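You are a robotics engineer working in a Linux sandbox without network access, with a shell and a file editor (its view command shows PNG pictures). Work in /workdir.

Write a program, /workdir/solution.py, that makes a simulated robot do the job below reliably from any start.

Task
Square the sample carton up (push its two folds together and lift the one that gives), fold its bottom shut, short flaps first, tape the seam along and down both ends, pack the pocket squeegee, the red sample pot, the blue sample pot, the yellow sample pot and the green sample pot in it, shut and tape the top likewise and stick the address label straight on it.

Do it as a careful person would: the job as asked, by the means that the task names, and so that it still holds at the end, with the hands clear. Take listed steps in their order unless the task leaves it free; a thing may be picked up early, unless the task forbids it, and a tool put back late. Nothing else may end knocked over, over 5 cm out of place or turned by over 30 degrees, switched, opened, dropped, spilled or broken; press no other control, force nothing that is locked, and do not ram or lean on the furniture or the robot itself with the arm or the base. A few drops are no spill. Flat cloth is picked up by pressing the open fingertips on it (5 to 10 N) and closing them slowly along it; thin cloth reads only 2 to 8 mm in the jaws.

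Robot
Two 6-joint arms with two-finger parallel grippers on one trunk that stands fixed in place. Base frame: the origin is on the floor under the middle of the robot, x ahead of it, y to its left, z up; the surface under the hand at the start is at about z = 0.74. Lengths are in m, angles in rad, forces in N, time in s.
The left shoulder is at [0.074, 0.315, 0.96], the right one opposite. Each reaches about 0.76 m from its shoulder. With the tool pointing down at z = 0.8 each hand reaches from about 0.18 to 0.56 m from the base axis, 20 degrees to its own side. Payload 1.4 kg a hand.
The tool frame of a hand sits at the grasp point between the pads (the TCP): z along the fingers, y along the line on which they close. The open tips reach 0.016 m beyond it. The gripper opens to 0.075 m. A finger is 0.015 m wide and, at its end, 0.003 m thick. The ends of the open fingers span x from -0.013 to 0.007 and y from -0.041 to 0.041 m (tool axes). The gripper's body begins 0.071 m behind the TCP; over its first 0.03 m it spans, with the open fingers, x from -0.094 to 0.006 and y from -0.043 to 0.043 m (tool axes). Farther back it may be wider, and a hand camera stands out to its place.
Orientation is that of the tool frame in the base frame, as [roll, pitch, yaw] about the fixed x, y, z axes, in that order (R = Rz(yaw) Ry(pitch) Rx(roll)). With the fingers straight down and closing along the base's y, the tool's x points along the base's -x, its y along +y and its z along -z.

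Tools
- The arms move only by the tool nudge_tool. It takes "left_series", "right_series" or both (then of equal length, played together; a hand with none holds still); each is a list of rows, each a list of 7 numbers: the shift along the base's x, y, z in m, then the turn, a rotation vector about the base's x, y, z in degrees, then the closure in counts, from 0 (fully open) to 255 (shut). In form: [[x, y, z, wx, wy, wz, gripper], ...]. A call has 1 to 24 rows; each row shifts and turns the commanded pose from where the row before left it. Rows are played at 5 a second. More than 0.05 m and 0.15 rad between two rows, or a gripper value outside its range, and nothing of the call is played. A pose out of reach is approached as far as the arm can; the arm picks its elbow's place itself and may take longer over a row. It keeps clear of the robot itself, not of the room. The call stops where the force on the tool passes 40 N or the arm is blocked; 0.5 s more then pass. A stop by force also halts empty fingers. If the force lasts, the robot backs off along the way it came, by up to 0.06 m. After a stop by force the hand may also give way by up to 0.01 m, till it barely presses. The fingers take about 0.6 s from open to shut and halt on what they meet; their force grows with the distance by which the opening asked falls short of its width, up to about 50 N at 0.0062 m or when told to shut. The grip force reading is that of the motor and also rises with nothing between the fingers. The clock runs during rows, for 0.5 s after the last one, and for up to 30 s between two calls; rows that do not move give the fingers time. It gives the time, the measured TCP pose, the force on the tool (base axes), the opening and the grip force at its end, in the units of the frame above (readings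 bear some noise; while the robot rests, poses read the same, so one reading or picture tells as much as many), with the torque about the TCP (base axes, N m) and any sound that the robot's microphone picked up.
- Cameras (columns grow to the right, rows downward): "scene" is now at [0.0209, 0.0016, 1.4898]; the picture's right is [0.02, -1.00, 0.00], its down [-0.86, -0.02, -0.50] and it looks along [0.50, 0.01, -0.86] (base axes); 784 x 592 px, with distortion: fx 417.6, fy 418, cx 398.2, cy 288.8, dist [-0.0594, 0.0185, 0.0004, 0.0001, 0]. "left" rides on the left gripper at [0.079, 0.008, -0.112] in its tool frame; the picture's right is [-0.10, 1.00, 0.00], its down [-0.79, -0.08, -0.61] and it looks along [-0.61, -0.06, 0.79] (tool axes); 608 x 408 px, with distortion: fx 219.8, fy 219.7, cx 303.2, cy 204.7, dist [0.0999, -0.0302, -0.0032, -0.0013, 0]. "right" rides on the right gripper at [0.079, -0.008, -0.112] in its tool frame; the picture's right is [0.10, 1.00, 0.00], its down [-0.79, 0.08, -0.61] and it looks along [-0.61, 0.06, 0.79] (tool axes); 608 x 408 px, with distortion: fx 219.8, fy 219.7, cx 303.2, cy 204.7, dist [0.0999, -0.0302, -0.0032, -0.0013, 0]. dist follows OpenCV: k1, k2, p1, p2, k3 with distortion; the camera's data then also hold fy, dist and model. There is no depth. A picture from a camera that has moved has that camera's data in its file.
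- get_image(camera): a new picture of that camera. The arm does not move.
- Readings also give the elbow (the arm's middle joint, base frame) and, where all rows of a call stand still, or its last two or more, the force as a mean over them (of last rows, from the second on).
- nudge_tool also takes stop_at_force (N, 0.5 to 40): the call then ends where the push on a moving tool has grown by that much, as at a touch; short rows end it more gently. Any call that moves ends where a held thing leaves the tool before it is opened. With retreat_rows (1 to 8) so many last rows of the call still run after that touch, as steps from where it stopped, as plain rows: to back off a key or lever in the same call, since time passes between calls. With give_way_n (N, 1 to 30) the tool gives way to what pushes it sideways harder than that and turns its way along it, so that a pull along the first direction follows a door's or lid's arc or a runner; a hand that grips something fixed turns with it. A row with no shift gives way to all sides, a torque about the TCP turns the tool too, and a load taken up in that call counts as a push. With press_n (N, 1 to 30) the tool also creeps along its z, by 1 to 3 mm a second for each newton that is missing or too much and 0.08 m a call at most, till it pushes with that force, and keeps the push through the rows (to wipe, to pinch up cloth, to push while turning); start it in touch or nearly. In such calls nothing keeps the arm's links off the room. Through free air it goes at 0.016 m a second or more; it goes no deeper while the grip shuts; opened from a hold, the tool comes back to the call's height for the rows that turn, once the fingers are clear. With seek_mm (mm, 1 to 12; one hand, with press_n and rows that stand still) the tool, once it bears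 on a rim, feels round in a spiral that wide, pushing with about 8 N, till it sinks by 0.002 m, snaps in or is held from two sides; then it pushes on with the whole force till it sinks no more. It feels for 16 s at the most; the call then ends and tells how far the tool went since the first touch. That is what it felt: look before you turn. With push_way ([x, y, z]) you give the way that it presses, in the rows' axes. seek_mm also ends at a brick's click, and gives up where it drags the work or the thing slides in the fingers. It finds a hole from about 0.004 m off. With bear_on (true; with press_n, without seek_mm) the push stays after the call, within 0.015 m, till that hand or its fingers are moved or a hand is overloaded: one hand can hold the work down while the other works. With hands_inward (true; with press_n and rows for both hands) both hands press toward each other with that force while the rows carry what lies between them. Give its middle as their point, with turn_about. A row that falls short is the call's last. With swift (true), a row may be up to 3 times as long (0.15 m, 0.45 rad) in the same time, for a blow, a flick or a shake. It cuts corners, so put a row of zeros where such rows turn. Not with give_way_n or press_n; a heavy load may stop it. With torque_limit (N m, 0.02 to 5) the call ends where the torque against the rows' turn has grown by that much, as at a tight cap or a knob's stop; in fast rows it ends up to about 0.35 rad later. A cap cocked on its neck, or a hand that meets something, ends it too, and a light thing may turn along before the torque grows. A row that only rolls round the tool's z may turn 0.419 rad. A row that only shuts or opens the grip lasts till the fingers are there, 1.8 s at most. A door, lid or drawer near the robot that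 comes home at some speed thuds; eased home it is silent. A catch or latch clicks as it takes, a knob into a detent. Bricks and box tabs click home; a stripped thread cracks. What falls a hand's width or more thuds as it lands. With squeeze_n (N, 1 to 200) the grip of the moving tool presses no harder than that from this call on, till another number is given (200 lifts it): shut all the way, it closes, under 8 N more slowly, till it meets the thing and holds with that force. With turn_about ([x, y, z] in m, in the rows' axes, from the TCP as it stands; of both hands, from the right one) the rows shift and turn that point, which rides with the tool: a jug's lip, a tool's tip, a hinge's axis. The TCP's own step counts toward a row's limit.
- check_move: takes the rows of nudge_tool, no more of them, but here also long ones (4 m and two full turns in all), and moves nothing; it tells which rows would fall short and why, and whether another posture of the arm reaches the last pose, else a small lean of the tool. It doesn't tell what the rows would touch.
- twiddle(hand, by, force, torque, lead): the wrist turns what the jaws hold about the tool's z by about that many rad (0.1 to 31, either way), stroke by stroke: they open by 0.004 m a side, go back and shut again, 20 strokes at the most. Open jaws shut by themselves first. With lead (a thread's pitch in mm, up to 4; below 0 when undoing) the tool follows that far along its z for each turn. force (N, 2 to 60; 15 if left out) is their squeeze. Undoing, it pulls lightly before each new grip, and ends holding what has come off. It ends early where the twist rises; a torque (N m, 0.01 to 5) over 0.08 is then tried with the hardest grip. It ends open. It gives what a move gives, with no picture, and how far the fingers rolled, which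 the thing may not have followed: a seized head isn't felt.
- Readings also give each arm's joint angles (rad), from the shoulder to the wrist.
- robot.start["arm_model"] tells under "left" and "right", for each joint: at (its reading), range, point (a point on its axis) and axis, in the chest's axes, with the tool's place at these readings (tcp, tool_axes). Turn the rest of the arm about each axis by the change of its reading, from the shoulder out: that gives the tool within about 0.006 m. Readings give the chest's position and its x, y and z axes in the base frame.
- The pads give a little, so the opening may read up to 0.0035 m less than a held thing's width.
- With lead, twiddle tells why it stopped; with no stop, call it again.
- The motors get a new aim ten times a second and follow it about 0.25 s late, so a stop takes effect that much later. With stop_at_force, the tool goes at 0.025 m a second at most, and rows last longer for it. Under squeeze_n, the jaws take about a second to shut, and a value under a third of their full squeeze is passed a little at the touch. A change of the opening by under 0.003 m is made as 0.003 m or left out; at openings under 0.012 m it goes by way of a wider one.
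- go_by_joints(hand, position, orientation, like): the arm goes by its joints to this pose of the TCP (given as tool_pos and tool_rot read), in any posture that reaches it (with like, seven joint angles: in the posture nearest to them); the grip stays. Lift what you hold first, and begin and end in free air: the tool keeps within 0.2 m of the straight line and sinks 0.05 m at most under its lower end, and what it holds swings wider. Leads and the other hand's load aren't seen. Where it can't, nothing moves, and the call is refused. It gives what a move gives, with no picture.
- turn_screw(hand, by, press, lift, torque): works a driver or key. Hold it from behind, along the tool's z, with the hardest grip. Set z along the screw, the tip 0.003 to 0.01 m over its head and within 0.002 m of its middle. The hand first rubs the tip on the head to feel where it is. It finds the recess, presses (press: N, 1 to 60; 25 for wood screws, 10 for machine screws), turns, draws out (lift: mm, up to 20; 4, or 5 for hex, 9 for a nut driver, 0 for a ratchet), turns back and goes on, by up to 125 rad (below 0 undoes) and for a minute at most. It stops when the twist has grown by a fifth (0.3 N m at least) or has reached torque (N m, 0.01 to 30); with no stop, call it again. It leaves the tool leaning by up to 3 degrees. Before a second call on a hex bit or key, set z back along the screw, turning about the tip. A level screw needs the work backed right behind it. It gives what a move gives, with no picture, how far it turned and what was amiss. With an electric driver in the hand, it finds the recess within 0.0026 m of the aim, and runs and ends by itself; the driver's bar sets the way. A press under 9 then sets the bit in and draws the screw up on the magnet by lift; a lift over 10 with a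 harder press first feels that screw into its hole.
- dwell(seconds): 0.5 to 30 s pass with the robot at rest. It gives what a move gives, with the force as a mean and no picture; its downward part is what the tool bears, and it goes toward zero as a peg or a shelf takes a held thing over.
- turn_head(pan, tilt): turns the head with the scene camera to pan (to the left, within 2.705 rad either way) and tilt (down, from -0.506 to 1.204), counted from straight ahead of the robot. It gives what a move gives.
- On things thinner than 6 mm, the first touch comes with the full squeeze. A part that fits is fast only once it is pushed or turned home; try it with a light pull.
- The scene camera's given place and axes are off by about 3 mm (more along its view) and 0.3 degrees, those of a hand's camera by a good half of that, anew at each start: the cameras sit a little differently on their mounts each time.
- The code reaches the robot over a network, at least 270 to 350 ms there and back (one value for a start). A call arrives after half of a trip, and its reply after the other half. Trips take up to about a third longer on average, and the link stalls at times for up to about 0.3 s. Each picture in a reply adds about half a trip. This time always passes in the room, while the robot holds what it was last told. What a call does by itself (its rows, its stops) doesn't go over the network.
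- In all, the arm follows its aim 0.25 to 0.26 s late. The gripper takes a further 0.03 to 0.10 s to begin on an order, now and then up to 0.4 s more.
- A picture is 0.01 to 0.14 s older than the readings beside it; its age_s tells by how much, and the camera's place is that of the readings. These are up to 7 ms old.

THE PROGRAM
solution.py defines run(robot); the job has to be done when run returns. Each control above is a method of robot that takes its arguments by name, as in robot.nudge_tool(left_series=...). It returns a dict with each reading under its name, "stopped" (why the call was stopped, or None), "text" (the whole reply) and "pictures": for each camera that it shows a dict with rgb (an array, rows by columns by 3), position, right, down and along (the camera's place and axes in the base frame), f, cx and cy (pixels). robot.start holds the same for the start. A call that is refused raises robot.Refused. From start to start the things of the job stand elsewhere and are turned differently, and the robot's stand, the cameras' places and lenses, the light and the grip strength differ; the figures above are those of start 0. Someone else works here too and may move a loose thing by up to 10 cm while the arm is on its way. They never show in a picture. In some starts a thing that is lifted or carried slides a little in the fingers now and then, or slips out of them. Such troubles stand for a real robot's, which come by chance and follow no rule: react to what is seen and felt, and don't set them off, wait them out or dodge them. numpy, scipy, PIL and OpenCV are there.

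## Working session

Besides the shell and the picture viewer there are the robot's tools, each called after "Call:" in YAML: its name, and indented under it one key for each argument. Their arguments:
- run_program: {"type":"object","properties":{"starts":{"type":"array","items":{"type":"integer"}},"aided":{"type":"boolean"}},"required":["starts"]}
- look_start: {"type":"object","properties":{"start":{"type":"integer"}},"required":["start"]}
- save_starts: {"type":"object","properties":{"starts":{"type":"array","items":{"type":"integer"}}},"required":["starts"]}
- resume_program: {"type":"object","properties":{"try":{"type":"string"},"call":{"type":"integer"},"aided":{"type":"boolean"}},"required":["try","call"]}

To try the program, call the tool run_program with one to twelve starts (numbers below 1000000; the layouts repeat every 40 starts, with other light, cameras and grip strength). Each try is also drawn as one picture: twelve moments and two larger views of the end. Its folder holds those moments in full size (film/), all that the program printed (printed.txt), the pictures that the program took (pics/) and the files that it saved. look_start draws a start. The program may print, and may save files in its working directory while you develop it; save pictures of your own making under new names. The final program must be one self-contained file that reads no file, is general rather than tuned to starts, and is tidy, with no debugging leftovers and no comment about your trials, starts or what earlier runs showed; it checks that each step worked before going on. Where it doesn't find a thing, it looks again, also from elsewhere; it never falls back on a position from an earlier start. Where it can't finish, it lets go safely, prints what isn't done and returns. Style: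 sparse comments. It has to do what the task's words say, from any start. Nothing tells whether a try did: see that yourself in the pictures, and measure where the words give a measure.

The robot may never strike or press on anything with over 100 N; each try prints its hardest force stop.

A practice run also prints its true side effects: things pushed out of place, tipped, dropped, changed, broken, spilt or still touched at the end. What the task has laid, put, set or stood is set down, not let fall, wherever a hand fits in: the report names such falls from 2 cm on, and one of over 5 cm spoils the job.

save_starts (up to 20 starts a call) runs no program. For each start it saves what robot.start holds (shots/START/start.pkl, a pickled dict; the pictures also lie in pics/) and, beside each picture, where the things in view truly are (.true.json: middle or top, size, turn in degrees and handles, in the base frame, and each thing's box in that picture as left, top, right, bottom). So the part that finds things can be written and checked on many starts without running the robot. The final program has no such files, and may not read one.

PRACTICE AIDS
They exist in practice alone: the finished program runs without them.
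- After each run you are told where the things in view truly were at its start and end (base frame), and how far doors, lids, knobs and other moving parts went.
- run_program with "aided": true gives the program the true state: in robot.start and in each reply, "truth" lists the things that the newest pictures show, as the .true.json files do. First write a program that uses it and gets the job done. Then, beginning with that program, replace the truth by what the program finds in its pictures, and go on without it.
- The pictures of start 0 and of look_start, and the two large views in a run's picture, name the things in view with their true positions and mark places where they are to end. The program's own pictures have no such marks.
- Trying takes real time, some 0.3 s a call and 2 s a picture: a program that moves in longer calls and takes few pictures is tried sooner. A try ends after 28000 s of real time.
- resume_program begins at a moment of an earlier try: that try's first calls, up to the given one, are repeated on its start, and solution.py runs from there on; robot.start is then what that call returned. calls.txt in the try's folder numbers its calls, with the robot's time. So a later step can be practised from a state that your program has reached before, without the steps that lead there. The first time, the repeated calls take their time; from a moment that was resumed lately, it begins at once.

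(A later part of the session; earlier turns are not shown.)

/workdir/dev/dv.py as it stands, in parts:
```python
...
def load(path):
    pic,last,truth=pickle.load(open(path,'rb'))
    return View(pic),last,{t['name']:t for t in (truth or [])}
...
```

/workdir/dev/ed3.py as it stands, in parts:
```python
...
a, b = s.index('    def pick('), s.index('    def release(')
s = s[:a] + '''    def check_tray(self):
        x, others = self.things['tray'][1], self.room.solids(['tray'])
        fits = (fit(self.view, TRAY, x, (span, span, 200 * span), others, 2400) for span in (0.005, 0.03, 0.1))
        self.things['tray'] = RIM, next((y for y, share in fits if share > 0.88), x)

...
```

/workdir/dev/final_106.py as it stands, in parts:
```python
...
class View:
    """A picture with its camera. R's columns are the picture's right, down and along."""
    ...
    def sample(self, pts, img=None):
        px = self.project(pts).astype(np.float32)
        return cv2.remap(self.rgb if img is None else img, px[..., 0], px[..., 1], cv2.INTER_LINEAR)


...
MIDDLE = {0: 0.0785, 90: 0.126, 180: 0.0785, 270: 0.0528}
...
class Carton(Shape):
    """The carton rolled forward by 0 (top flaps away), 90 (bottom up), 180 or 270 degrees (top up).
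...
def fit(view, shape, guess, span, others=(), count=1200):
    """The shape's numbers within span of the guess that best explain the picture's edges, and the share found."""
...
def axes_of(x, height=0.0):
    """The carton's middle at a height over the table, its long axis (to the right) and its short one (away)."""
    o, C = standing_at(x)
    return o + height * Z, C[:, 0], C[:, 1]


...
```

View /workdir/pics/b.png

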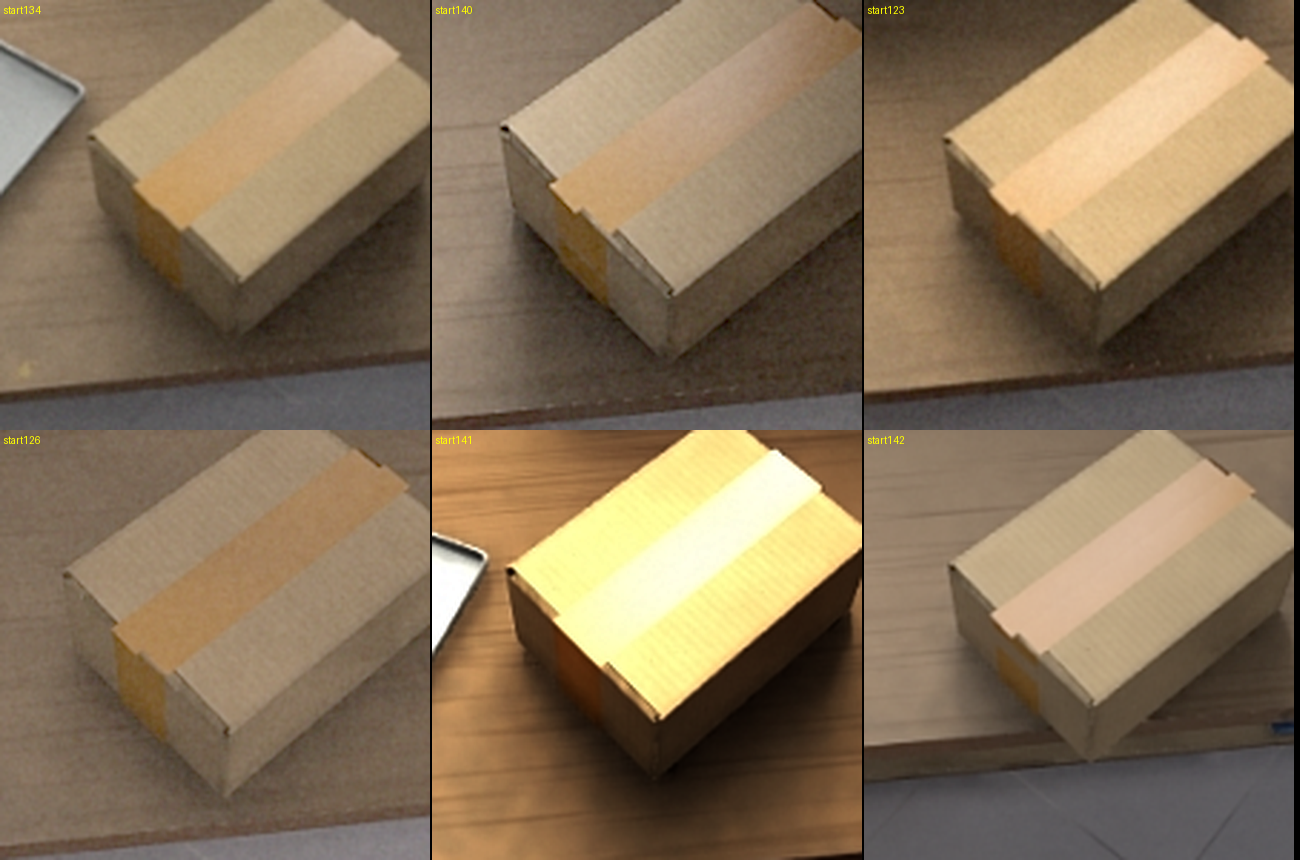

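```bash
cd /workdir/dev; cat mid.py; sed -n 1,60p cam.py; grep -n "^def \|^class \|    def " find.py see.py; sed -n 145,186p job.py; grep -n "def taped_share" -A22 find.py
```

```text
"""mid.py RUN : bottom taped / packed / top taped, from the program's own pictures"""
import sys, glob, json, numpy as np
from PIL import Image, ImageDraw
ds = sorted(glob.glob('/workdir/runs/%s_*' % sys.argv[1]))
S = Image.new('RGB', (1300, 240 * 4))
for i, d in enumerate(ds):
    calls = [l.split() for l in open(d + '/calls.txt')]
    pics = sorted(glob.glob(d + '/pics/*.png'), key=lambda f: int(f.split('/')[-1].split('_')[0]))[3:]
    at = dict(zip([int(c[0]) for c in calls if c[3] == 'get_image'], pics))
    t = [float(c[1]) for c in calls]
    dw = [(int(c[0]), t[k] - t[k - 1]) for k, c in enumerate(calls) if c[3] == 'dwell']
    spread = [n for n, s in dw if 5.9 < s < 7.4][0]
    after = [n for n, s in dw if n > spread + 60][0]
    scene = [n for n in at if 'scene' in at[n]]
    before = [n for n in scene if n < spread]
    taped = before[int(np.argmax(np.diff(before))) + 1]
    for row, n in enumerate((taped, [n for n in scene if n < after][-2])):
        f = at[n]; c = json.load(open(f[:-3] + 'json'))
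        v = np.array([0.42, -0.09 if row == 0 else -0.05, 0.86 if row == 0 else 0.82]) - c['position']
        z = v @ c['along']; px = c['cx'] + c['f'] * (v @ c['right']) / z; py = c['cy'] + c['f'] * (v @ c['down']) / z
        m = np.array(Image.open(f).crop((int(px - 115), int(py - 106), int(px + 115), int(py + 106))).resize((260, 240), Image.LANCZOS)) / 255.
        m = Image.fromarray((255 * m ** (np.log(0.42) / np.log(m.mean()))).astype(np.uint8))
        ImageDraw.Draw(m).text((4, 4), d.split('_')[-1], fill='yellow')
        S.paste(m, (i % 5 * 260, (i // 5 + 2 * row) * 240))
    print(d[-8:], 'left-hand looks while packing', sum('left' in at[n] for n in at if spread < n < after), 'right-hand looks', sum('right' in at[n] for n in at if n > dw[0][0]))
S.save('/workdir/pics/b.png')


class View:
    """A picture with its camera. R's columns are the picture's right, down and along."""

    def __init__(self, pic):
        self.rgb = np.ascontiguousarray(pic['rgb'])
        self.p = np.array(pic['position'], float)
        u, _, vt = np.linalg.svd(np.column_stack([pic['right'], pic['down'], pic['along']]))
        self.R = u @ vt
        self.K = np.array([[pic['f'], 0, pic['cx']], [0, pic.get('fy', pic['f']), pic['cy']], [0, 0, 1.0]])
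        self.dist = np.array(pic.get('dist', np.zeros(5)), float)
        self.h, self.w = self.rgb.shape[:2]
        self.free, self.slopes, self.backdrop = None, {}, None

    def project(self, pts):
        c = (np.asarray(pts, float) - self.p) @ self.R
        depth = np.maximum(c[..., 2], 1e-3)
        x, y = c[..., 0] / depth, c[..., 1] / depth
        k1, k2, p1, p2, k3 = self.dist
        r2 = np.minimum(x * x + y * y, 3.0)
        s = 1 + r2 * (k1 + r2 * (k2 + r2 * k3))
        u = x * s + 2 * p1 * x * y + p2 * (r2 + 2 * x * x)
        v = y * s + p1 * (r2 + 2 * y * y) + 2 * p2 * x * y
        return np.stack([self.K[0, 0] * u + self.K[0, 2], self.K[1, 1] * v + self.K[1, 2]], -1)

    def sample(self, pts, img=None):
        px = self.project(pts).astype(np.float32)
        return cv2.remap(self.rgb if img is None else img, px[..., 0], px[..., 1], cv2.INTER_LINEAR)
find.py:8:def turns(axis, deg):
find.py:12:def box_edges(half, least=0.02):
find.py:20:def ring_edges(radius):
find.py:25:class Shape:
find.py:28:    def __init__(self, boxes=(), drums=(), rings=()):
find.py:34:    def local(self, x):
find.py:38:    def varied(self, x, changes):
find.py:41:    def parts(self, x):
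find.py:45:    def blocks(self, x):
find.py:49:    def points(self, x, chosen=None):
find.py:58:class Carton(Shape):
find.py:62:    def __init__(self, roll):
find.py:68:    def varied(self, x, changes):
find.py:76:    def local(self, x):
find.py:111:def in_sight(view, points, blocks):
find.py:120:def slopes(view, blur):
find.py:139:def backdrop(view, flat):
find.py:149:def edge_strength(view, points, seen, blur):
find.py:158:def fit(view, shape, guess, span, others=(), count=1200):
find.py:184:def edge_pixels(view, shape, x, others):
find.py:192:def ridges(view):
find.py:201:def explained(view, shape, x, others):
find.py:214:def still_there(before, view, shape, x):
find.py:221:def top_view(view, z, cell=0.002):
find.py:230:def patches(grid, mask, least):
find.py:237:def near_hue(hue, middle, within):
find.py:241:def heading(d):
find.py:245:def long_way(points):
find.py:249:def surest(fits, least):
find.py:254:def colour_at(view, points):
find.py:259:def find_pot(view, colour, avoid):
find.py:261:    def coloured(x):
find.py:280:def find_squeegee(view, last, pots, others, avoid):
find.py:285:    def strips(*masks):
find.py:292:    def judged(guess):
find.py:312:def find_label(view):
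find.py:326:def turned_gun(x, turn):
find.py:330:def fit_gun(view, rough):
find.py:332:    def red_share(x):
find.py:341:def find_gun(view):
find.py:356:def find_tray(view, squeegee, pots):
find.py:363:def find_poster(view, tint):
find.py:379:def find_table_edge(view):
find.py:388:def taped_share(view, a, b, across):
find.py:396:def paper_share(view, middle, along, across):
see.py:7:def box_corners(lo, hi):
see.py:11:def hand_hulls(width):
see.py:21:def robot_mask(view):
see.py:48:def brightness(view):
see.py:52:def along_edges(edges, spacing):
see.py:61:def flat_outline():
see.py:68:    def point(u, v):
see.py:73:def on_table(x):
see.py:77:def bright_edges(view, light, mask, points, inward, reach):
see.py:93:def find_flat(view):
see.py:118:        def error(x):
see.py:127:def survey_poses(h, flat, room, rng, count=6):
see.py:150:class Survey:
see.py:153:    def __init__(self, body, view, flat):
see.py:163:    def part(h):
see.py:166:    def place(self, view, x):
see.py:173:    def error(self, shot, x):
see.py:179:    def solve(self, shots, free, scale):
see.py:180:        def full(y):
see.py:185:        def errors(y):
see.py:191:    def match(self, view, light, mask, x, reach):
see.py:197:    def add(self, view):
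see.py:225:    def apply(self):
see.py:231:    def finish(self):
        self.park()
        self.see_carton()

    def locate(self, pan, walls=0.0, short=0.0, long=0.0, former=None):
        """The carton in a new picture and how well it fits. Its angles are free by so much; it may lie as it formerly did."""
        view, (shape, x) = self.look(pan), self.things['carton']
        if x[3] < 3 and not walls:
            flat, share = find_flat(view)
            return shape, flat_carton(flat), share + 0.06
        view.backdrop = self.backdrops[pan]
        others, angles = self.room.solids(['carton']), vec(walls, long, short, long, short)

        def likely(shape, guess):
            rough = fit(view, shape, guess, (0.12, 0.12, 35, walls, 0, 0, 0, 0), others, 7200)[0]
            return shape, *fit(view, shape, rough, (0.012, 0.012, 5, *angles), others)
        states = [x]
        if walls and not shape.roll:
            states += [np.r_[x[:3], angle, x[4:]] for angle in (10, 35, 60, 88) if abs(angle - x[3]) > 12]
        for flap in np.flatnonzero(angles[1:]) + 4:
            states += [np.where(np.arange(8) == flap, angle, y) for y in states for angle in (5, 50) if abs(angle - x[flap]) > 22]
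        fits = [(shape, *fit(view, shape, x, (0.025, 0.025, 10, *angles), others, 2400 if any(angles) else 1200))]
        fits += [likely(shape, y) for y in states] + ([likely(*former)] if former else [])
        trust = [(1.03 if y is fits[0][1] else 1) * (1.08 if abs(y - x)[3:].max() < 22 else 1) for _, y, _ in fits]
        shape, x, share = fits[np.argmax(np.multiply(trust, [explained(view, s, y, others) for s, y, _ in fits]))]
        if walls and x[3] > 45 and not shape.roll:
            x = fit(view, MOUTH, x, (0, 0, 0, *angles), others, 200)[0]
        return shape, x, share

    def see_carton(self, **free):
        sightings = []
        for pan in PANS:
            sightings.append((*self.locate(pan, **free), pan, self.view))
            if sightings[-1][2] > 0.6:
                break
        shape, x, share, *seen = max(sightings, key=lambda sighting: sighting[2])
        if share < 0.48:
            raise Trouble('the carton is not as it should be')
        self.things['carton'], self.seen = (shape, x), seen
        return x

    def in_place(self):
        pan, before = self.seen
388:def taped_share(view, a, b, across):
389-    """How much of a line on the carton differs in colour from the card beside it, without being a dark gap."""
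390-    colours = np.log(cv2.GaussianBlur(view.rgb.astype(np.float32), (0, 0), 0.8) + 10)
391-    strip, card = (view.sample(np.linspace(a, b, 10)[:, None] + np.outer(offsets, across), colours).mean(1) for offsets in ((-0.012, 0, 0.012), (-0.045, 0.045)))
392-    d = strip - card
393-    return np.mean((np.linalg.norm(d, axis=1) > 0.07) & ((d.mean(1) > -0.12) | (d[:, 0] - d[:, 2] > 0.2)))
394-
395-
396-def paper_share(view, middle, along, across):
397-    """How much of a rectangle with these half sides shows white paper."""
398-    steps = np.linspace(-1, 1, 11)
399-    colour = view.sample(middle + steps[:, None, None] * along + steps[:, None] * across, cv2.dilate(view.rgb, np.ones((3, 3))))
400-    _, sat, val = cv2.split(cv2.cvtColor(colour / np.float32(255), cv2.COLOR_RGB2HSV))
401-    return np.mean((sat < 0.21) & (val > min(0.45, 1.2 * np.median(view.rgb.max(2)) / 255)))
```

```bash
cd /workdir/dev; sed -n 58,110p find.py; sed -n 12,46p job.py; sed -n 1,30p poses.py; sed -n 150,215p poses.py; grep -n "^TAPING\|^ROLLING\|^PANS" *.py | head -5; sed -n 495,506p job.py
```

```text
class Carton(Shape):
    """The carton rolled forward by 0 (top flaps away), 90 (bottom up), 180 or 270 degrees (top up).
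    After x, y and turn come the angle of its walls and the folds of the near, right, far and left flap at its open end."""

    def __init__(self, roll):
        self.roll = roll
        self.solids = [(vec(*half), 0.0) for w, h, f in 2 * [(0.105, 0.0505, 0.1005), (0.075, 0.0465, 0.071)]
                       for half in ((w, h, 0.002), (f, FLAP / 2, 0.002), (f, FLAP / 2, 0.002))]
        self.edges = [box_edges(half) for half, _ in self.solids]

    def varied(self, x, changes):
        """The upper wall of the lying tube, which shows best, stays put while the others lean."""
        y = x + changes
        if not self.roll:
            along = 0.075 * (np.cos(np.radians(x[..., 3])) - np.cos(np.radians(y[:, 3])))
            y[:, :2] += along[:, None] * turns(Z, y[:, 2])[:, :2, 0]
        return y

    def local(self, x):
        n, shear = len(x), x[:, 3]
        p, R, corner = [], [], np.zeros((n, 3))
        for i in range(4):
            wall = turns(-Y, i // 2 * 180 + i % 2 * shear)
            w, h, _ = self.solids[3 * i][0]
            middle = corner + wall @ vec(w, 0, -0.0017)
            corner = corner + wall @ vec(2 * w, 0, 0)
            p.append(middle)
            R.append(wall)
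            for end in (-1, 1):
                shut = end == -1 and self.roll > 90
                given = x[:, 4 + (i if self.roll < 270 else (2 - i) % 4)]
                fold = np.full(n, 90.0) if shut else given * ((end == -1) == (self.roll <= 90))
                flap = wall @ turns(X, end * fold)
                p.append(middle + wall @ vec(0, end * h, 0) + flap @ vec(0, end * FLAP / 2, 0))
                R.append(flap)
        p, R = np.stack(p, 1), np.stack(R, 1)
        p = p - p[:, ::3].mean(1, keepdims=True)
        roll = rot(-X, self.roll)
        height = MIDDLE[self.roll] if self.roll else 0.0037 + 0.075 * np.sin(np.radians(shear))[:, None, None]
        return p @ roll.T + height * Z, roll @ R


MOUTH = Carton(0)
MOUTH.edges = [e[(e[:, :, 1] < -0.036).all(1) & (i % 3 == 1)] for i, e in enumerate(MOUTH.edges)]
POT = Shape(drums=[((0, 0, 0.025), 0.027, 0.0208)], rings=[((0, 0, 0.046), 0.027)])
SQUEEGEE = Shape([((0, 0.011, 0.015), (0.045, 0.016, 0.011)), ((0, -0.016, 0.015), (0.045, 0.011, 0.003))])
TRAY = Shape([((0, 0, 0.011), (0.085, 0.125, 0.001))])
FEEDER = Shape([((0, 0.026, 0.037), (0.06, 0.059, 0.037)), ((0, 0, 0.075), (0.038, 0.057, 0.0003))])
HUB, GUN_HEIGHT = vec(0.036, 0.009, 0), 0.029
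GUN = Shape([((-0.092, -0.017, 0.027), (0.062, 0.012, 0.014))], [((0.036, 0.009, 0.027), 0.053, 0.0265), ((0.128, -0.04, 0.027), 0.026, 0.0265)],
            [((0.036, 0.009, 0.055), 0.037), ((0.036, 0.009, 0.054), 0.053)])


class Bench:
    """Finds the things and gets the hands and the carton to where a step needs them."""

    def __init__(self, robot):
        self.body = Body(robot)
        self.room = Room(self.body)
        self.things = self.room.things
        self.pan = self.view = self.seen = self.gun_home = None
        self.in_hand = self.upright = self.label_turn = self.grip_for_label = None
        self.packed, self.backdrops, self.loose, self.flap_blocked = [], {}, {}, False
        self.rng = np.random.default_rng(0)

    @property
    def carton(self):
        return self.things['carton'][1]

    @property
    def roll(self):
        return self.things['carton'][0].roll

    def expect(self, spot=None, roll=None, walls=None, short=None, long=None):
        x = self.carton.copy()
        for part, value in ((np.s_[:3], spot), (3, walls), ([5, 7], short), ([4, 6], long)):
            if value is not None:
                x[part] = value
        self.things['carton'] = Carton(self.roll if roll is None else roll), x

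    def rim(self, x):
        return axes_of(x, MIDDLE[self.roll] + 0.047)

    def top(self, x):
        return axes_of(x, MIDDLE[self.roll] + 0.053)

    def look(self, pan=PANS[0]):
        if self.pan != pan:


FORWARD = {0: 0.126, 90: 0.0785, 180: 0.0528}
ROLLER, ROLLER_RADIUS = vec(0.139, -0.049, 0), 0.012
WALL, PAD_EDGE = HALF_L + 0.002 + ROLLER_RADIUS, vec(0.007, 0, 0.016)
GRIP_AT, GRIP = vec(-0.055, -0.017, -0.006), rot(Y, -15) @ DOWN @ rot(Z, 180)
GUN_BEADS = np.r_[beads((-0.143, -0.017, 0), (-0.03, -0.017, 0), 0.016, 7), [(0.128, -0.04, 0, 0.027), (0.09, -0.02, 0, 0.027)],
                  np.c_[HUB + ring_edges(0.03)[:, 0], np.full(8, 0.029)]]
RIM = Shape([((s * 0.083, 0, 0.006), (0.003, 0.125, 0.006)) for s in (-1, 1)] + [((0, s * 0.123, 0.006), (0.085, 0.003, 0.006)) for s in (-1, 1)])
FULL_TRAY = Shape([((0, 0, -0.1), (0.086, 0.126, 0.112))])
BERTH = Shape([((0, 0.026, 0.037), (0.062, 0.061, 0.039)), ((0, 0, 0.075), (0.044, 0.063, 0.006))])
WELL = Shape([((s * 0.1245, 0, 0.09), (0.02, 0.115, 0.09)) for s in (-1, 1)] + [((0, s * 0.0945, 0.09), (0.145, 0.02, 0.09)) for s in (-1, 1)])
POT_BEADS = np.c_[np.concatenate([ring_edges(0.024).reshape(-1, 3)[::3] + z * Z for z in (0.007, 0.043)]), np.full(32, 0.003)]
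SQUEEGEE_BEADS = np.concatenate([beads((-0.042, y, z), (0.042, y, z), 0.003, 7) for y in (-0.024, 0, 0.024) for z in (0.007, 0.023)])


def held_by(pose, balls):
    """Balls in the axes of a tool."""
    return np.c_[(balls[:, :3] - pose[0]) @ pose[1], balls[:, 3]]


def outline(roll, x):
    """Balls spread over the carton's walls and flaps."""
    grid = np.array([(a, b, 0) for a in np.linspace(-1, 1, 6) for b in (-1, 1)])
    points = np.concatenate([middle + grid * half @ R.T for middle, R, half, _ in Carton(roll).blocks(x)])
    return np.c_[points, np.full(len(points), 0.003)]


def axes_of(x, height=0.0):
    """The carton's middle at a height over the table, its long axis (to the right) and its short one (away)."""

def on_long_flap(rim, side, along, angle, moment, R, pull=0.0):
    """A fingertip on the far (1) or the near (-1) long flap. R makes the tool's axes from the way out of the flap."""
    c, u, w = rim
    n, a = side * w, np.radians(angle)
    out, up = n * np.cos(a) + Z * np.sin(a), Z * np.cos(a) - n * np.sin(a)
    point = c + 0.004 * Z + along * u + HALF_W * n + 0.058 * up + 0.003 * out
    return touch(point, R(out), -moment / 0.058 * (out + 0.3 * np.cos(a) * up) - pull * n, vec(-0.003, 0, 0.017))


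def on_near_flap(rim, angle, moment=0.0):
    return on_long_flap(rim, -1, 0.03, angle, moment, lambda out: leaning(-rim[2], np.interp(angle, (30, 88), (20, 30)), -rim[1]))


def on_far_flap(rim, angle, moment=0.0):
    """The left hand rolls with the flap, so that the side of its fingertip, which grips best, stays on it."""
    z = leaning(rot(Z, -np.interp(angle, (20, 70), (38, 12))) @ -rim[1], np.interp(angle, (0, 20, 45, 70), (73, 67, 54, 44)), X)[:, 2]
    return on_long_flap(rim, 1, 0.06, angle, moment, lambda out: frame(z, cross(out, z)))


def holding_far_flap(rim, angle, moment=0.0, pull=0.0):
    """The left hand turned so that the near flap can pass it."""
    R = leaning(rot(Z, -np.interp(angle, (45, 88), (28, 16))) @ -rim[1], np.interp(angle, (45, 88), (55, 47)), -rim[2])
    return on_long_flap(rim, 1, 0.0, angle, moment, lambda out: R, pull)


def on_seam(top, force=0.0, height=0.0):
    """The open left hand with a finger on each long flap."""
    c, u, _ = top
    return touch(c - 0.04 * u + height * Z, leaning(-u, 45, -u), -force * Z, PAD_EDGE)


def on_corner(top, force=0.0, height=0.0):
    c, u, w = top
    return touch(c - 0.07 * u + 0.054 * w + height * Z, leaning(rot(Z, 144) @ u, 61, rot(Z, 193) @ u), -force * Z, vec(0.004, 0, 0.016))


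def rolling(top, along, height, lean, force=(0, 0, 0)):
    """The gun nose down with its roller there, to lay tape from the right end to the left."""
    c, u, w = top
    point, G = c + along * u + height * Z, rot(w, -lean) @ np.column_stack([-Z, u, -w])
    return pressing((point + G @ (GRIP_AT - ROLLER), G @ GRIP), force, point)


def roller_of(pose):
    return pose[0] + pose[1] @ GRIP.T @ (ROLLER - GRIP_AT)


def on_handle(x, turn=0.0, grip=GRIP):
    o, G = standing_at(x)
    return o + G @ GRIP_AT + GUN_HEIGHT * Z, rot(Z, turn) @ G @ grip


def pinching(point, along, dip, turn):
    """The right hand on the near end of a label that runs that way."""
    across = cross(Z, along)
    return touch(point, rot(across, dip) @ rot(Z, turn) @ frame(along, across))


def laying(middle, along, height, turn):
    """The hand with the label, whose far end lies in its place."""
    return pinching(middle + (0.057 - np.sqrt(0.1 ** 2 - min(height, 0.064) ** 2)) * along + height * Z, along, 25, turn)


def on_label(h, middle, u, along, force=0.0, height=0.0):
    n = -SIDE[h] * u
final_081.py:1390:TAPING = vec(0.43, -0.1, -53)
final_081.py:1391:PANS = -0.1, 0.15, -0.35
final_106.py:1446:ROLLING, TAPING = vec(0.41, -0.06, -90), vec(0.43, -0.1, -53)
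final_106.py:1447:PANS = -0.1, 0.15, -0.35
job.py:4:ROLLING, TAPING = vec(0.41, -0.06, -90), vec(0.43, -0.1, -53)
                self.rock(back, 0.5)
        raise Trouble('the carton does not stay square')

    def turn_bottom_up(self):
        if not self.roll:
            self.square_up(2.9)
            self.roll_over()

    def stand_upright(self):
        while self.roll < 270:
            self.roll_over()
```

```bash
cd /workdir/dev; cat > tab2.py <<'E'
"""tab2.py RUN : rectified left end wall after the bottom taping (upper rows) and after the top taping; lines every 2 cm"""
import sys, glob, json, numpy as np, cv2
from multiprocessing import Pool
from PIL import Image, ImageDraw
import final_106 as F
ds = sorted(glob.glob('/workdir/runs/%s_*' % sys.argv[1]))
def one(d):
    calls = [l.split() for l in open(d + '/calls.txt')]
    pics = sorted(glob.glob(d + '/pics/*.png'), key=lambda f: int(f.split('/')[-1].split('_')[0]))[3:]
    at = dict(zip([int(c[0]) for c in calls if c[3] == 'get_image'], pics))
    t = [float(c[1]) for c in calls]
    dw = [(int(c[0]), t[k] - t[k - 1]) for k, c in enumerate(calls) if c[3] == 'dwell']
    spread = [n for n, s in dw if 5.9 < s < 7.4][0]
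    scene = [n for n in at if 'scene' in at[n]]
    before = [n for n in scene if n < spread]
    late = [n for n in scene if n > dw[-1][0]]
    out = []
    for roll, n in ((90, before[int(np.argmax(np.diff(before))) + 1]), (270, late[int(np.argmax(np.diff(late))) + 1])):
        c = json.load(open(at[n][:-3] + 'json')); c['rgb'] = np.array(Image.open(at[n]).convert('RGB'))
        v = F.View(c); v.free = np.ones((v.h, v.w), bool)
        sh = F.Carton(roll)
        best = None
        for g in ((0.43, -0.1, -53), (0.41, -0.07, -48), (0.45, -0.08, -50), (0.40, -0.11, -55)):
            x = F.fit(v, sh, np.r_[g, 90, 90, 90, 90, 90], (0.05, 0.05, 15, 0, 0, 0, 0, 0), (), 5000)[0]
            x, s = F.fit(v, sh, x, (0.008, 0.008, 3, 0, 0, 0, 0, 0))
            if best is None or s > best[1]: best = x, s
        x, s = best
        cc, u, w = F.axes_of(x, F.MIDDLE[roll] + 0.053)
        a = np.linspace(0.09, -0.09, 260); z = np.arange(-30, 180) * 0.18 / 259
        end = cc - (F.HALF_L + 0.002) * u
        pts = end + a[None, :, None] * w + np.where(z > 0, -z, 0)[:, None, None] * F.Z + np.where(z < 0, -z, 0)[:, None, None] * u
        m = v.sample(pts) / 255.
        m = m ** (np.log(0.45) / np.log(m[40:160].mean()))
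        im = Image.fromarray((255 * m).astype(np.uint8)); dr = ImageDraw.Draw(im)
        for k in range(6): dr.line((0, 30 + k * 0.02 / 0.18 * 259, 14, 30 + k * 0.02 / 0.18 * 259), fill='cyan')
        dr.text((20, 2), '%s %s %.2f %.0f' % (d.split('start')[-1], 'bottom' if roll == 90 else 'top', s, x[2]), fill='blue')
        out.append(im)
    return out
with Pool(8) as p: res = p.map(one, ds)
rows = (len(ds) + 4) // 5
S = Image.new('RGB', (1300, 212 * 2 * rows))
for i, r in enumerate(res):
    for k, im in enumerate(r): S.paste(im, (i % 5 * 260, (i // 5 + rows * k) * 212))
S.save('/workdir/pics/b.png')
E
nproc; time python3 tab2.py 106
```

```text
2multiprocessing.pool.RemoteTraceback: 
"""
Traceback (most recent call last):
  File "/workdir/dev/tab2.py", line 24, in one
    x = F.fit(v, sh, np.r_[g, 90, 90, 90, 90, 90], (0.05, 0.05, 15, 0, 0, 0, 0, 0), (), 5000)[0]
        ~~~~~^^^^^^^^^^^^^^^^^^^^^^^^^^^^^^^^^^^^^^^^^^^^^^^^^^^^^^^^^^^^^^^^^^^^^^^^^^^^^^^^
  File "/workdir/dev/final_106.py", line 801, in fit
    free = view.sample(shape.points(best[None], chosen)[0], view.free).mean(1)
           ~~~~~~~~~~~^^^^^^^^^^^^^^^^^^^^^^^^^^^^^^^^^^^^^^^^^^^^^^^^
  File "/workdir/dev/final_106.py", line 135, in sample
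    return cv2.remap(self.rgb if img is None else img, px[..., 0], px[..., 1], cv2.INTER_LINEAR)
           ~~~~~~~~~^^^^^^^^^^^^^^^^^^^^^^^^^^^^^^^^^^^^^^^^^^^^^^^^^^^^^^^^^^^^^^^^^^^^^^^^^^^^
cv2.error: OpenCV(4.12.0) :-1: error: (-5:Bad argument) in function 'remap'
> Overload resolution failed:
>  - src data type = bool is not supported
>  - Expected Ptr<cv::UMat> for argument 'src'

"""

The above exception was the direct cause of the following exception:

Traceback (most recent call last):
  File "/workdir/dev/tab2.py", line 39, in <module>
    with Pool(8) as p: res = p.map(one, ds)
                             ~~~~~^^^^^^^^^
cv2.error: OpenCV(4.12.0) :-1: error: (-5:Bad argument) in function 'remap'
> Overload resolution failed:
>  - src data type = bool is not supported
>  - Expected Ptr<cv::UMat> for argument 'src'


real	0m3.845s
user	0m5.047s
sys	0m1.223s
```

View /workdir/pics/b.png

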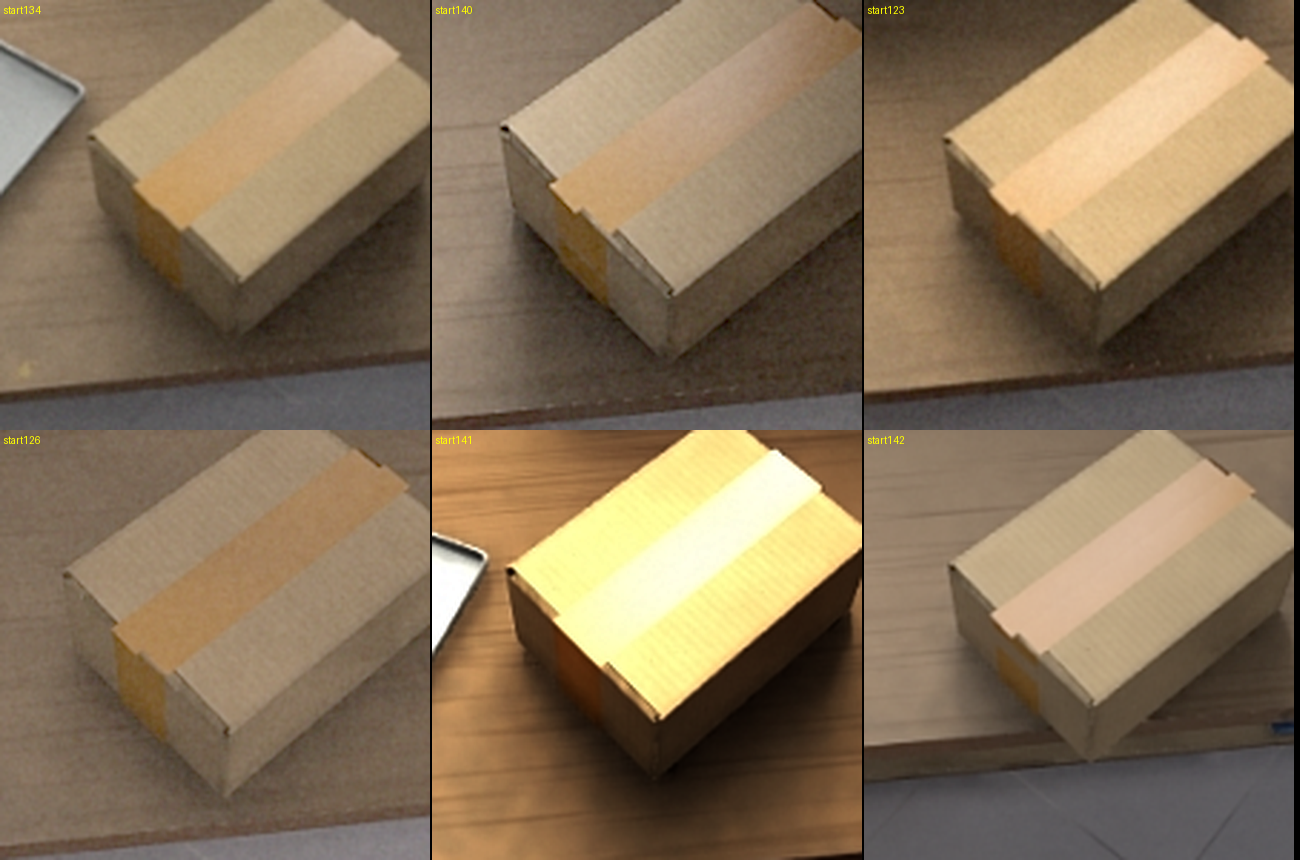

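```bash
cd /workdir/dev; sed -i 's/np.ones((v.h, v.w), bool)/np.ones((v.h, v.w), np.float32)/; s/Pool(8)/Pool(2)/' tab2.py; time OMP_NUM_THREADS=1 OPENBLAS_NUM_THREADS=1 python3 tab2.py 106
```

```text
real	0m22.895s
user	0m36.529s
sys	0m0.600s
```

View /workdir/pics/b.png

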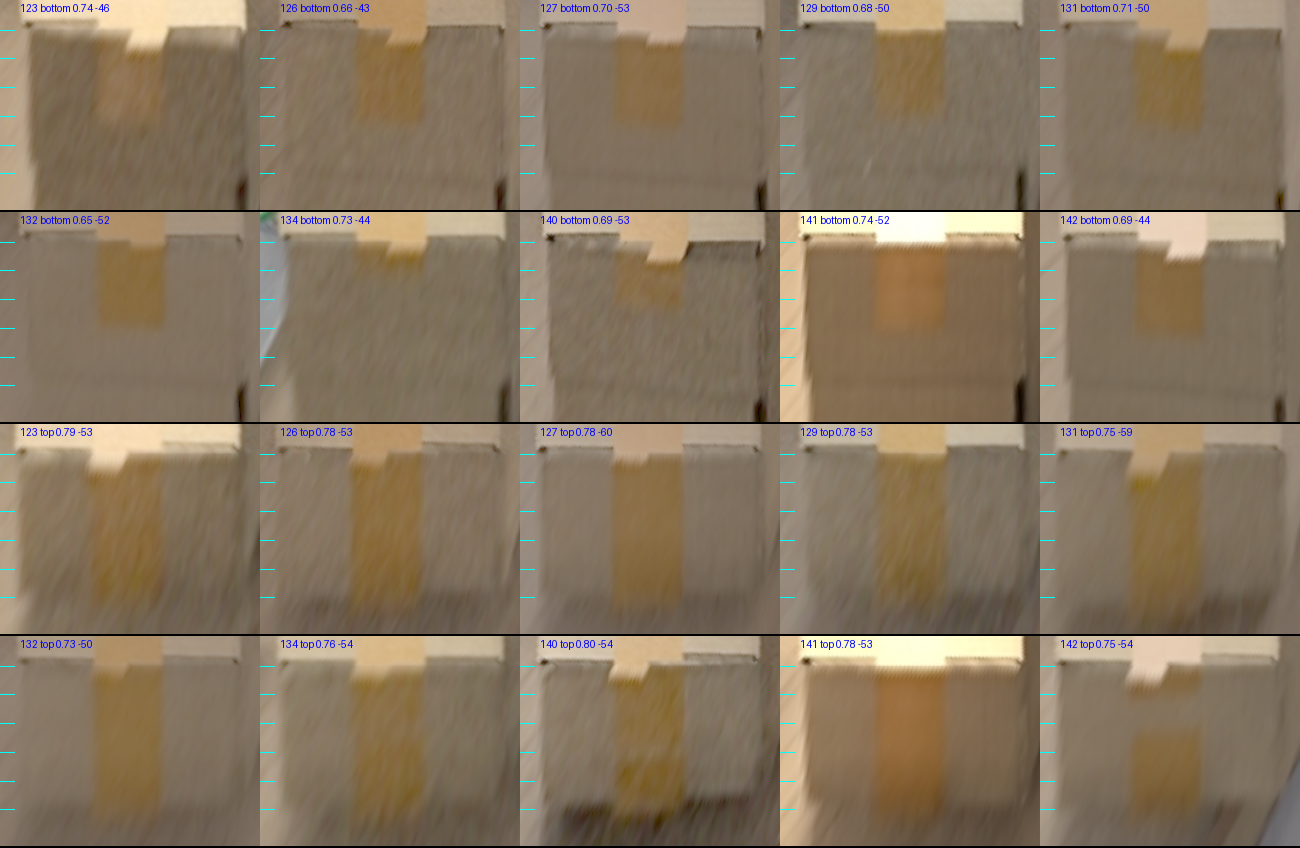

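```bash
cd /workdir/dev; cat > tab3.py <<'E'
import sys, glob, json, numpy as np
from PIL import Image, ImageDraw
items = [a.split(':') for a in sys.argv[1:]]
S = Image.new('RGB', (1300, 325 * ((len(items) + 3) // 4)))
for i, (d, n) in enumerate(items):
    f = '/workdir/runs/%s/pics/%s_scene.png' % (d, n); c = json.load(open(f[:-3] + 'json')); r = 80
    v = np.array((0.39, -0.02, 0.84)) - c['position']
    z = v @ c['along']; px = c['cx'] + c['f'] * (v @ c['right']) / z; py = c['cy'] + c['f'] * (v @ c['down']) / z
    m = np.array(Image.open(f).crop((int(px - r), int(py - r), int(px + r), int(py + r))).resize((325, 325), Image.LANCZOS)) / 255.
    m = Image.fromarray((255 * m ** (np.log(0.45) / np.log(m.mean()))).astype(np.uint8))
    ImageDraw.Draw(m).text((4, 4), d.split('_')[-1] + ' ' + n, fill='yellow')
    S.paste(m, (i % 4 * 325, i // 4 * 325))
S.save('/workdir/pics/b.png')
E
ls /workdir/runs/106_start142/pics | grep scene.png | tail -10 | tr '\n' ' '
A=106_start134; B=106_start142; L=$(ls /workdir/runs/$B/pics | grep scene.png | tail -8 | cut -d_ -f1 | tr '\n' ' '); set -- $L
python3 tab3.py $A:381 $A:385 $A:396 $A:443 $A:662 $A:707 $A:752 $A:766 $B:$1 $B:$2 $B:$4 $B:$8
```

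```text
788_scene.png 798_scene.png 861_scene.png 864_scene.png 875_scene.png 877_scene.png 892_scene.png 896_scene.png 918_scene.png 920_scene.png 
```

View /workdir/pics/b.png

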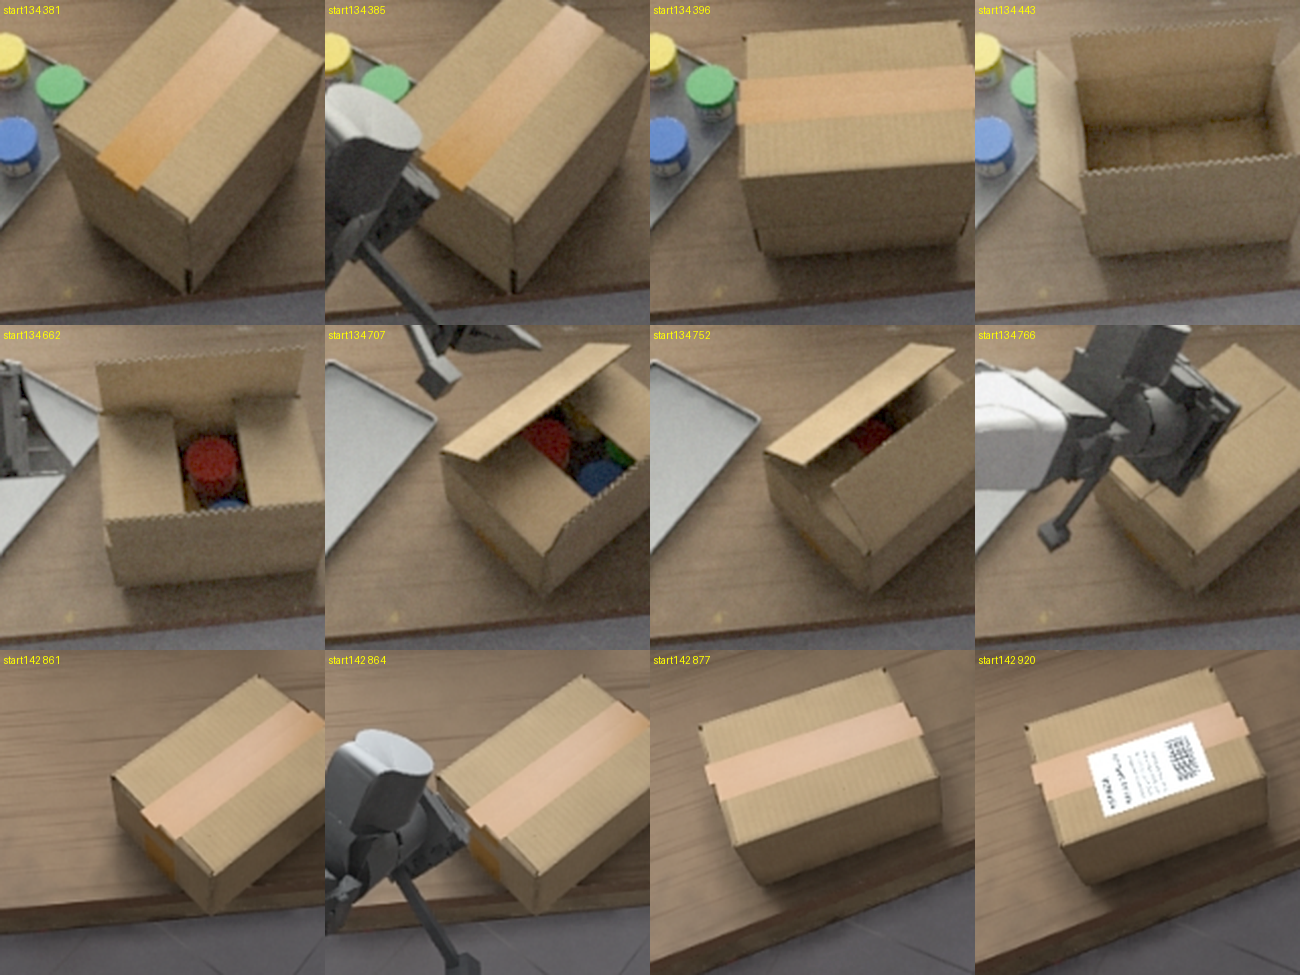

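```bash
cd /workdir; for d in runs/0[89]* runs/10*; do echo -n "$(basename $d):$(wc -l < $d/calls.txt):$(ls $d/pics 2>/dev/null | grep -c png) "; done; echo; cat dev/tr.sh; cat dev/dbg.py | head -120
```

```text
080_start40:916:114 080_start50::35 080_start55:928:116 080_start59:899:114 080_start62::34 080_start64:1020:122 080_start72::35 080_start73:913:110 080_start75:894:110 080_start77:868:106 080_start78:915:113 080_start79:869:114 081_start102:878:107 081_start112:1061:131 081_start81:905:113 081_start82:895:110 081_start83:966:116 081_start84:990:119 081_start85:1049:149 081_start86:933:114 081_start87:878:110 081_start90:493:84 082_start90:446:3 083_start88:959:117 083_start89:964:128 083_start90:968:120 083_start91:206:99 083_start92:905:112 083_start93:1068:127 083_start94:867:108 083_start96:921:117 083_start97:692:111 083_start98:668:109 091_start98:656:32 092_start97:735:39 093_start88:544:24 094_start89:995:21 095_start100:1062:126 095_start101:920:118 095_start103:658:124 095_start104:838:109 095_start105:941:120 095_start106:931:117 095_start133:934:122 095_start91:560:93 095_start95:909:119 095_start99:335:56 096_start91:563:31 097_start103::30 097_start107:1209:138 097_start108:912:114 097_start109:948:122 097_start110:984:126 097_start111:897:113 097_start113::34 097_start114:902:112 097_start115:907:114 097_start116:912:117 097_start91:898:112 097_start99:977:125 098_start103:848:113 098_start113:903:113 098_start117:931:121 098_start118:895:113 098_start119:855:109 098_start128:955:124 098_start130:938:117 098_start137:951:121 098_start138:941:118 098_start139:1075:138 099_start120:873:113 099_start121:929:130 099_start122:882:113 099_start124:975:126 099_start125:912:113 099_start135:1069:131 099_start136:905:115 099_start139:992:125 099_start157:910:115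 099_start179:928:117 100_start121:806:12 101_start121:800:6 102_start121:817:3 103_start121:822:5 104_start119:951:51 105_start121:793:2 106_start123:851:107 106_start126:910:113 106_start127:901:110 106_start129:885:111 106_start131:900:113 106_start132:897:114 106_start134:852:114 106_start140:906:111 106_start141:920:117 106_start142:903:114 
#!/bin/bash
# tr.sh run_start a b : compact trace
awk -F'[# ]' -v a=$2 -v b=$3 '$2>=a && $2<=b' /workdir/runs/$1/trace.txt | sed 's/nudge_tool play //; s/<[a-z_<]* t=[0-9]*//; s/  */ /g; s/\[ /[/g; s/ w0//g; s/ lag / /g'


import pickle, time, os, sys, traceback
np.set_printoptions(precision=4, suppress=True, linewidth=200)
LOG = open('log.txt', 'w')
SEEN = .6
RESUME, STOP, T0 = None, 99, time.time()


def log(*a):
    print(*a, file=LOG, flush=True)


class Counted:
    def __init__(self, robot, n=0):
        self._r, self.n, self.start, self.Refused = robot, n, robot.start, robot.Refused
        self.truth = {t['name']: t for t in robot.start.get('truth') or []}
        self.fresh = []

    def __getattr__(self, name):
        f = getattr(self._r, name)

        def g(**kw):
            r = f(**kw)
            self.n += 1
            if r.get('truth'):
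                self.fresh = [t['name'] for t in r['truth']]
                self.truth.update({t['name']: t for t in r['truth']})
            if name != 'get_image':
                extra = [l[:150] for l in r['text'].split('\n') if not l.startswith(('time_s', 'left_', 'right_', 'chest', 'head pan', 'left joints', 'right joints', 'stops so far', 'heard: rip'))]
                if any(extra):
                    log(f'  #{self.n} {name}', extra)
                TRACE.write(f'#{self.n} {name} {sys._getframe(2).f_code.co_name} {callers()} {state(JOB.body, r)} {"RIP" * ("rip" in r["text"].split())}\n'); TRACE.flush()
            return r
        return g


TRACE = open('trace.txt', 'w')


def callers():
    f, out = sys._getframe(2), []
    while f:
        if isinstance(f.f_locals.get('self'), Bench) and not f.f_code.co_name.startswith(('_', '<')): out.append(f.f_code.co_name)
        f = f.f_back
    return '<'.join(out[:3])


def state(b, r):
    b.last, s = r if 'left_tool_pos' in r else b.last, ''
    for h in SIDE:
        (p, R), (p0, R0) = b.pose(h), b.aim(h)
        if np.linalg.norm(p0 - PARK[h][0]) > .01:
            s += f' | {h[0]} {(p * 1000).round().astype(int)} lag {((p - p0) * 1000).round().astype(int)} {np.degrees(np.linalg.norm(logm(R @ R0.T))):.0f}d F {np.array(b.last[h + "_force"]).round().astype(int)} w{b.width(h) * 1000:.0f}'
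    return f't={b.last["time_s"]:.0f}' + s


def _wrap(owner, name, after):
    f = owner[name] if isinstance(owner, dict) else getattr(owner, name)

    def _g(*a, **k):
        r = f(*a, **k)
        after(r, *a, **k)
        return r
    owner.__setitem__(name, _g) if isinstance(owner, dict) else setattr(owner, name, _g)


def _saved(v, b, camera='scene'):
    v.n = n = b.robot.n; b.robot.view = v
    v.truth = {k: b.robot.truth[k] for k in b.robot.fresh}
    os.makedirs('v', exist_ok=True)
    v.things = {k: (getattr(s, 'roll', None), x) for k, (s, x) in JOB.things.items()}
    pickle.dump(v.__dict__, open(f'v/{n:04d}_{camera}.pkl', 'wb'))


def truth_of(view):
    T = view.truth
    ang = ' '.join(''.join(w[0] for w in k[14:].split()).replace('f', 'F', 1 if 'front' in k else 0).rstrip('f') + f"={T[k]['now']:.0f}" for k in sorted(T) if 'now' in T[k] and abs(T[k]['now']) > 1.5)
    P = {k[14:].split()[0]: vec(*T[k]['centre']) for k in T if k.endswith('wall')}
    if 'sample carton' in T: P['front'] = vec(*T['sample carton']['centre'])
    for a, b, turn in (('left', 'right', 0), ('front', 'back', None)):
        if a in P and b in P:
            return f'{((P[a] + P[b]) * 500).round().astype(int)} {heading(P[b] - P[a]):.1f} {ang}'
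    return ang


def fx(x):
    return '[' + ' '.join(f'{v:.0f}' for v in np.multiply(x[:2], 1000)) + ' ' + ' '.join(f'{v:.1f}' if i < 2 else f'{v:.0f}' for i, v in enumerate(x[2:])) + ']'


SHARES = []
_wrap(Body, 'look', _saved)
_wrap(Bench, 'look', lambda v, job, *a: callers().split('<')[0] not in ('locate', 'head_views', 'calibrate', 'take_stock', 'in_place') and log(f'  #{v.n} look', truth_of(v)))
_wrap(globals(), 'fit', lambda r, *a, **k: SHARES.append(round(r[1], 2)))


def _located(r, job, pan=None, **free):
    view = job.body.robot.view
    if r[0].roll != job.roll: log('  ** roll is', r[0].roll)
    r = r[1:]
    log(f'  #{view.n} {callers().split("<")[0]} {fx(r[0])} {r[1]:.2f} {"" if r[1] > SEEN else "NOT FOUND"} | T {truth_of(view)}'); SHARES.clear()


TRUE_NAME = {'gun': 'red tape gun', 'feeder': 'address label', 'squeegee': 'pocket squeegee', 'tray': 'goods tray', **{c: c + ' sample pot' for c in POTS}}


def off(job, name):
    t, x = job.body.robot.truth.get(TRUE_NAME[name]), job.things[name][1]
    return f'{name} {fx(x)}' + (f' err {fx((*(x[:2] - t["centre"][:2]), ((x[2] - t["yaw"] + 180) % 360 - 180) * (name not in POTS)))}' if t else '')


def _moved(r, b, left=None, right=None, **kw):
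    for h, w in (('left', left), ('right', right)):
        if w is None: continue
        w = w if isinstance(w, list) else [w]
        ms = [b.cal[h].joints(*p[:2]) for p in w]
        k = int(np.argmin([m for _, m in ms])); q, m = ms[k]
        if m < 0.055:
            log(f'  !! #{b.robot.n} {callers()} {h} margin {m:.2f} at {k}/{len(w)} j{int(np.argmin(np.minimum(q - Q_MIN, Q_MAX - q))) + 1}')
bash: runs/080_start50/calls.txt: No such file or directory
bash: runs/080_start62/calls.txt: No such file or directory
bash: runs/080_start72/calls.txt: No such file or directory
bash: runs/097_start103/calls.txt: No such file or directory
bash: runs/097_start113/calls.txt: No such file or directory
```

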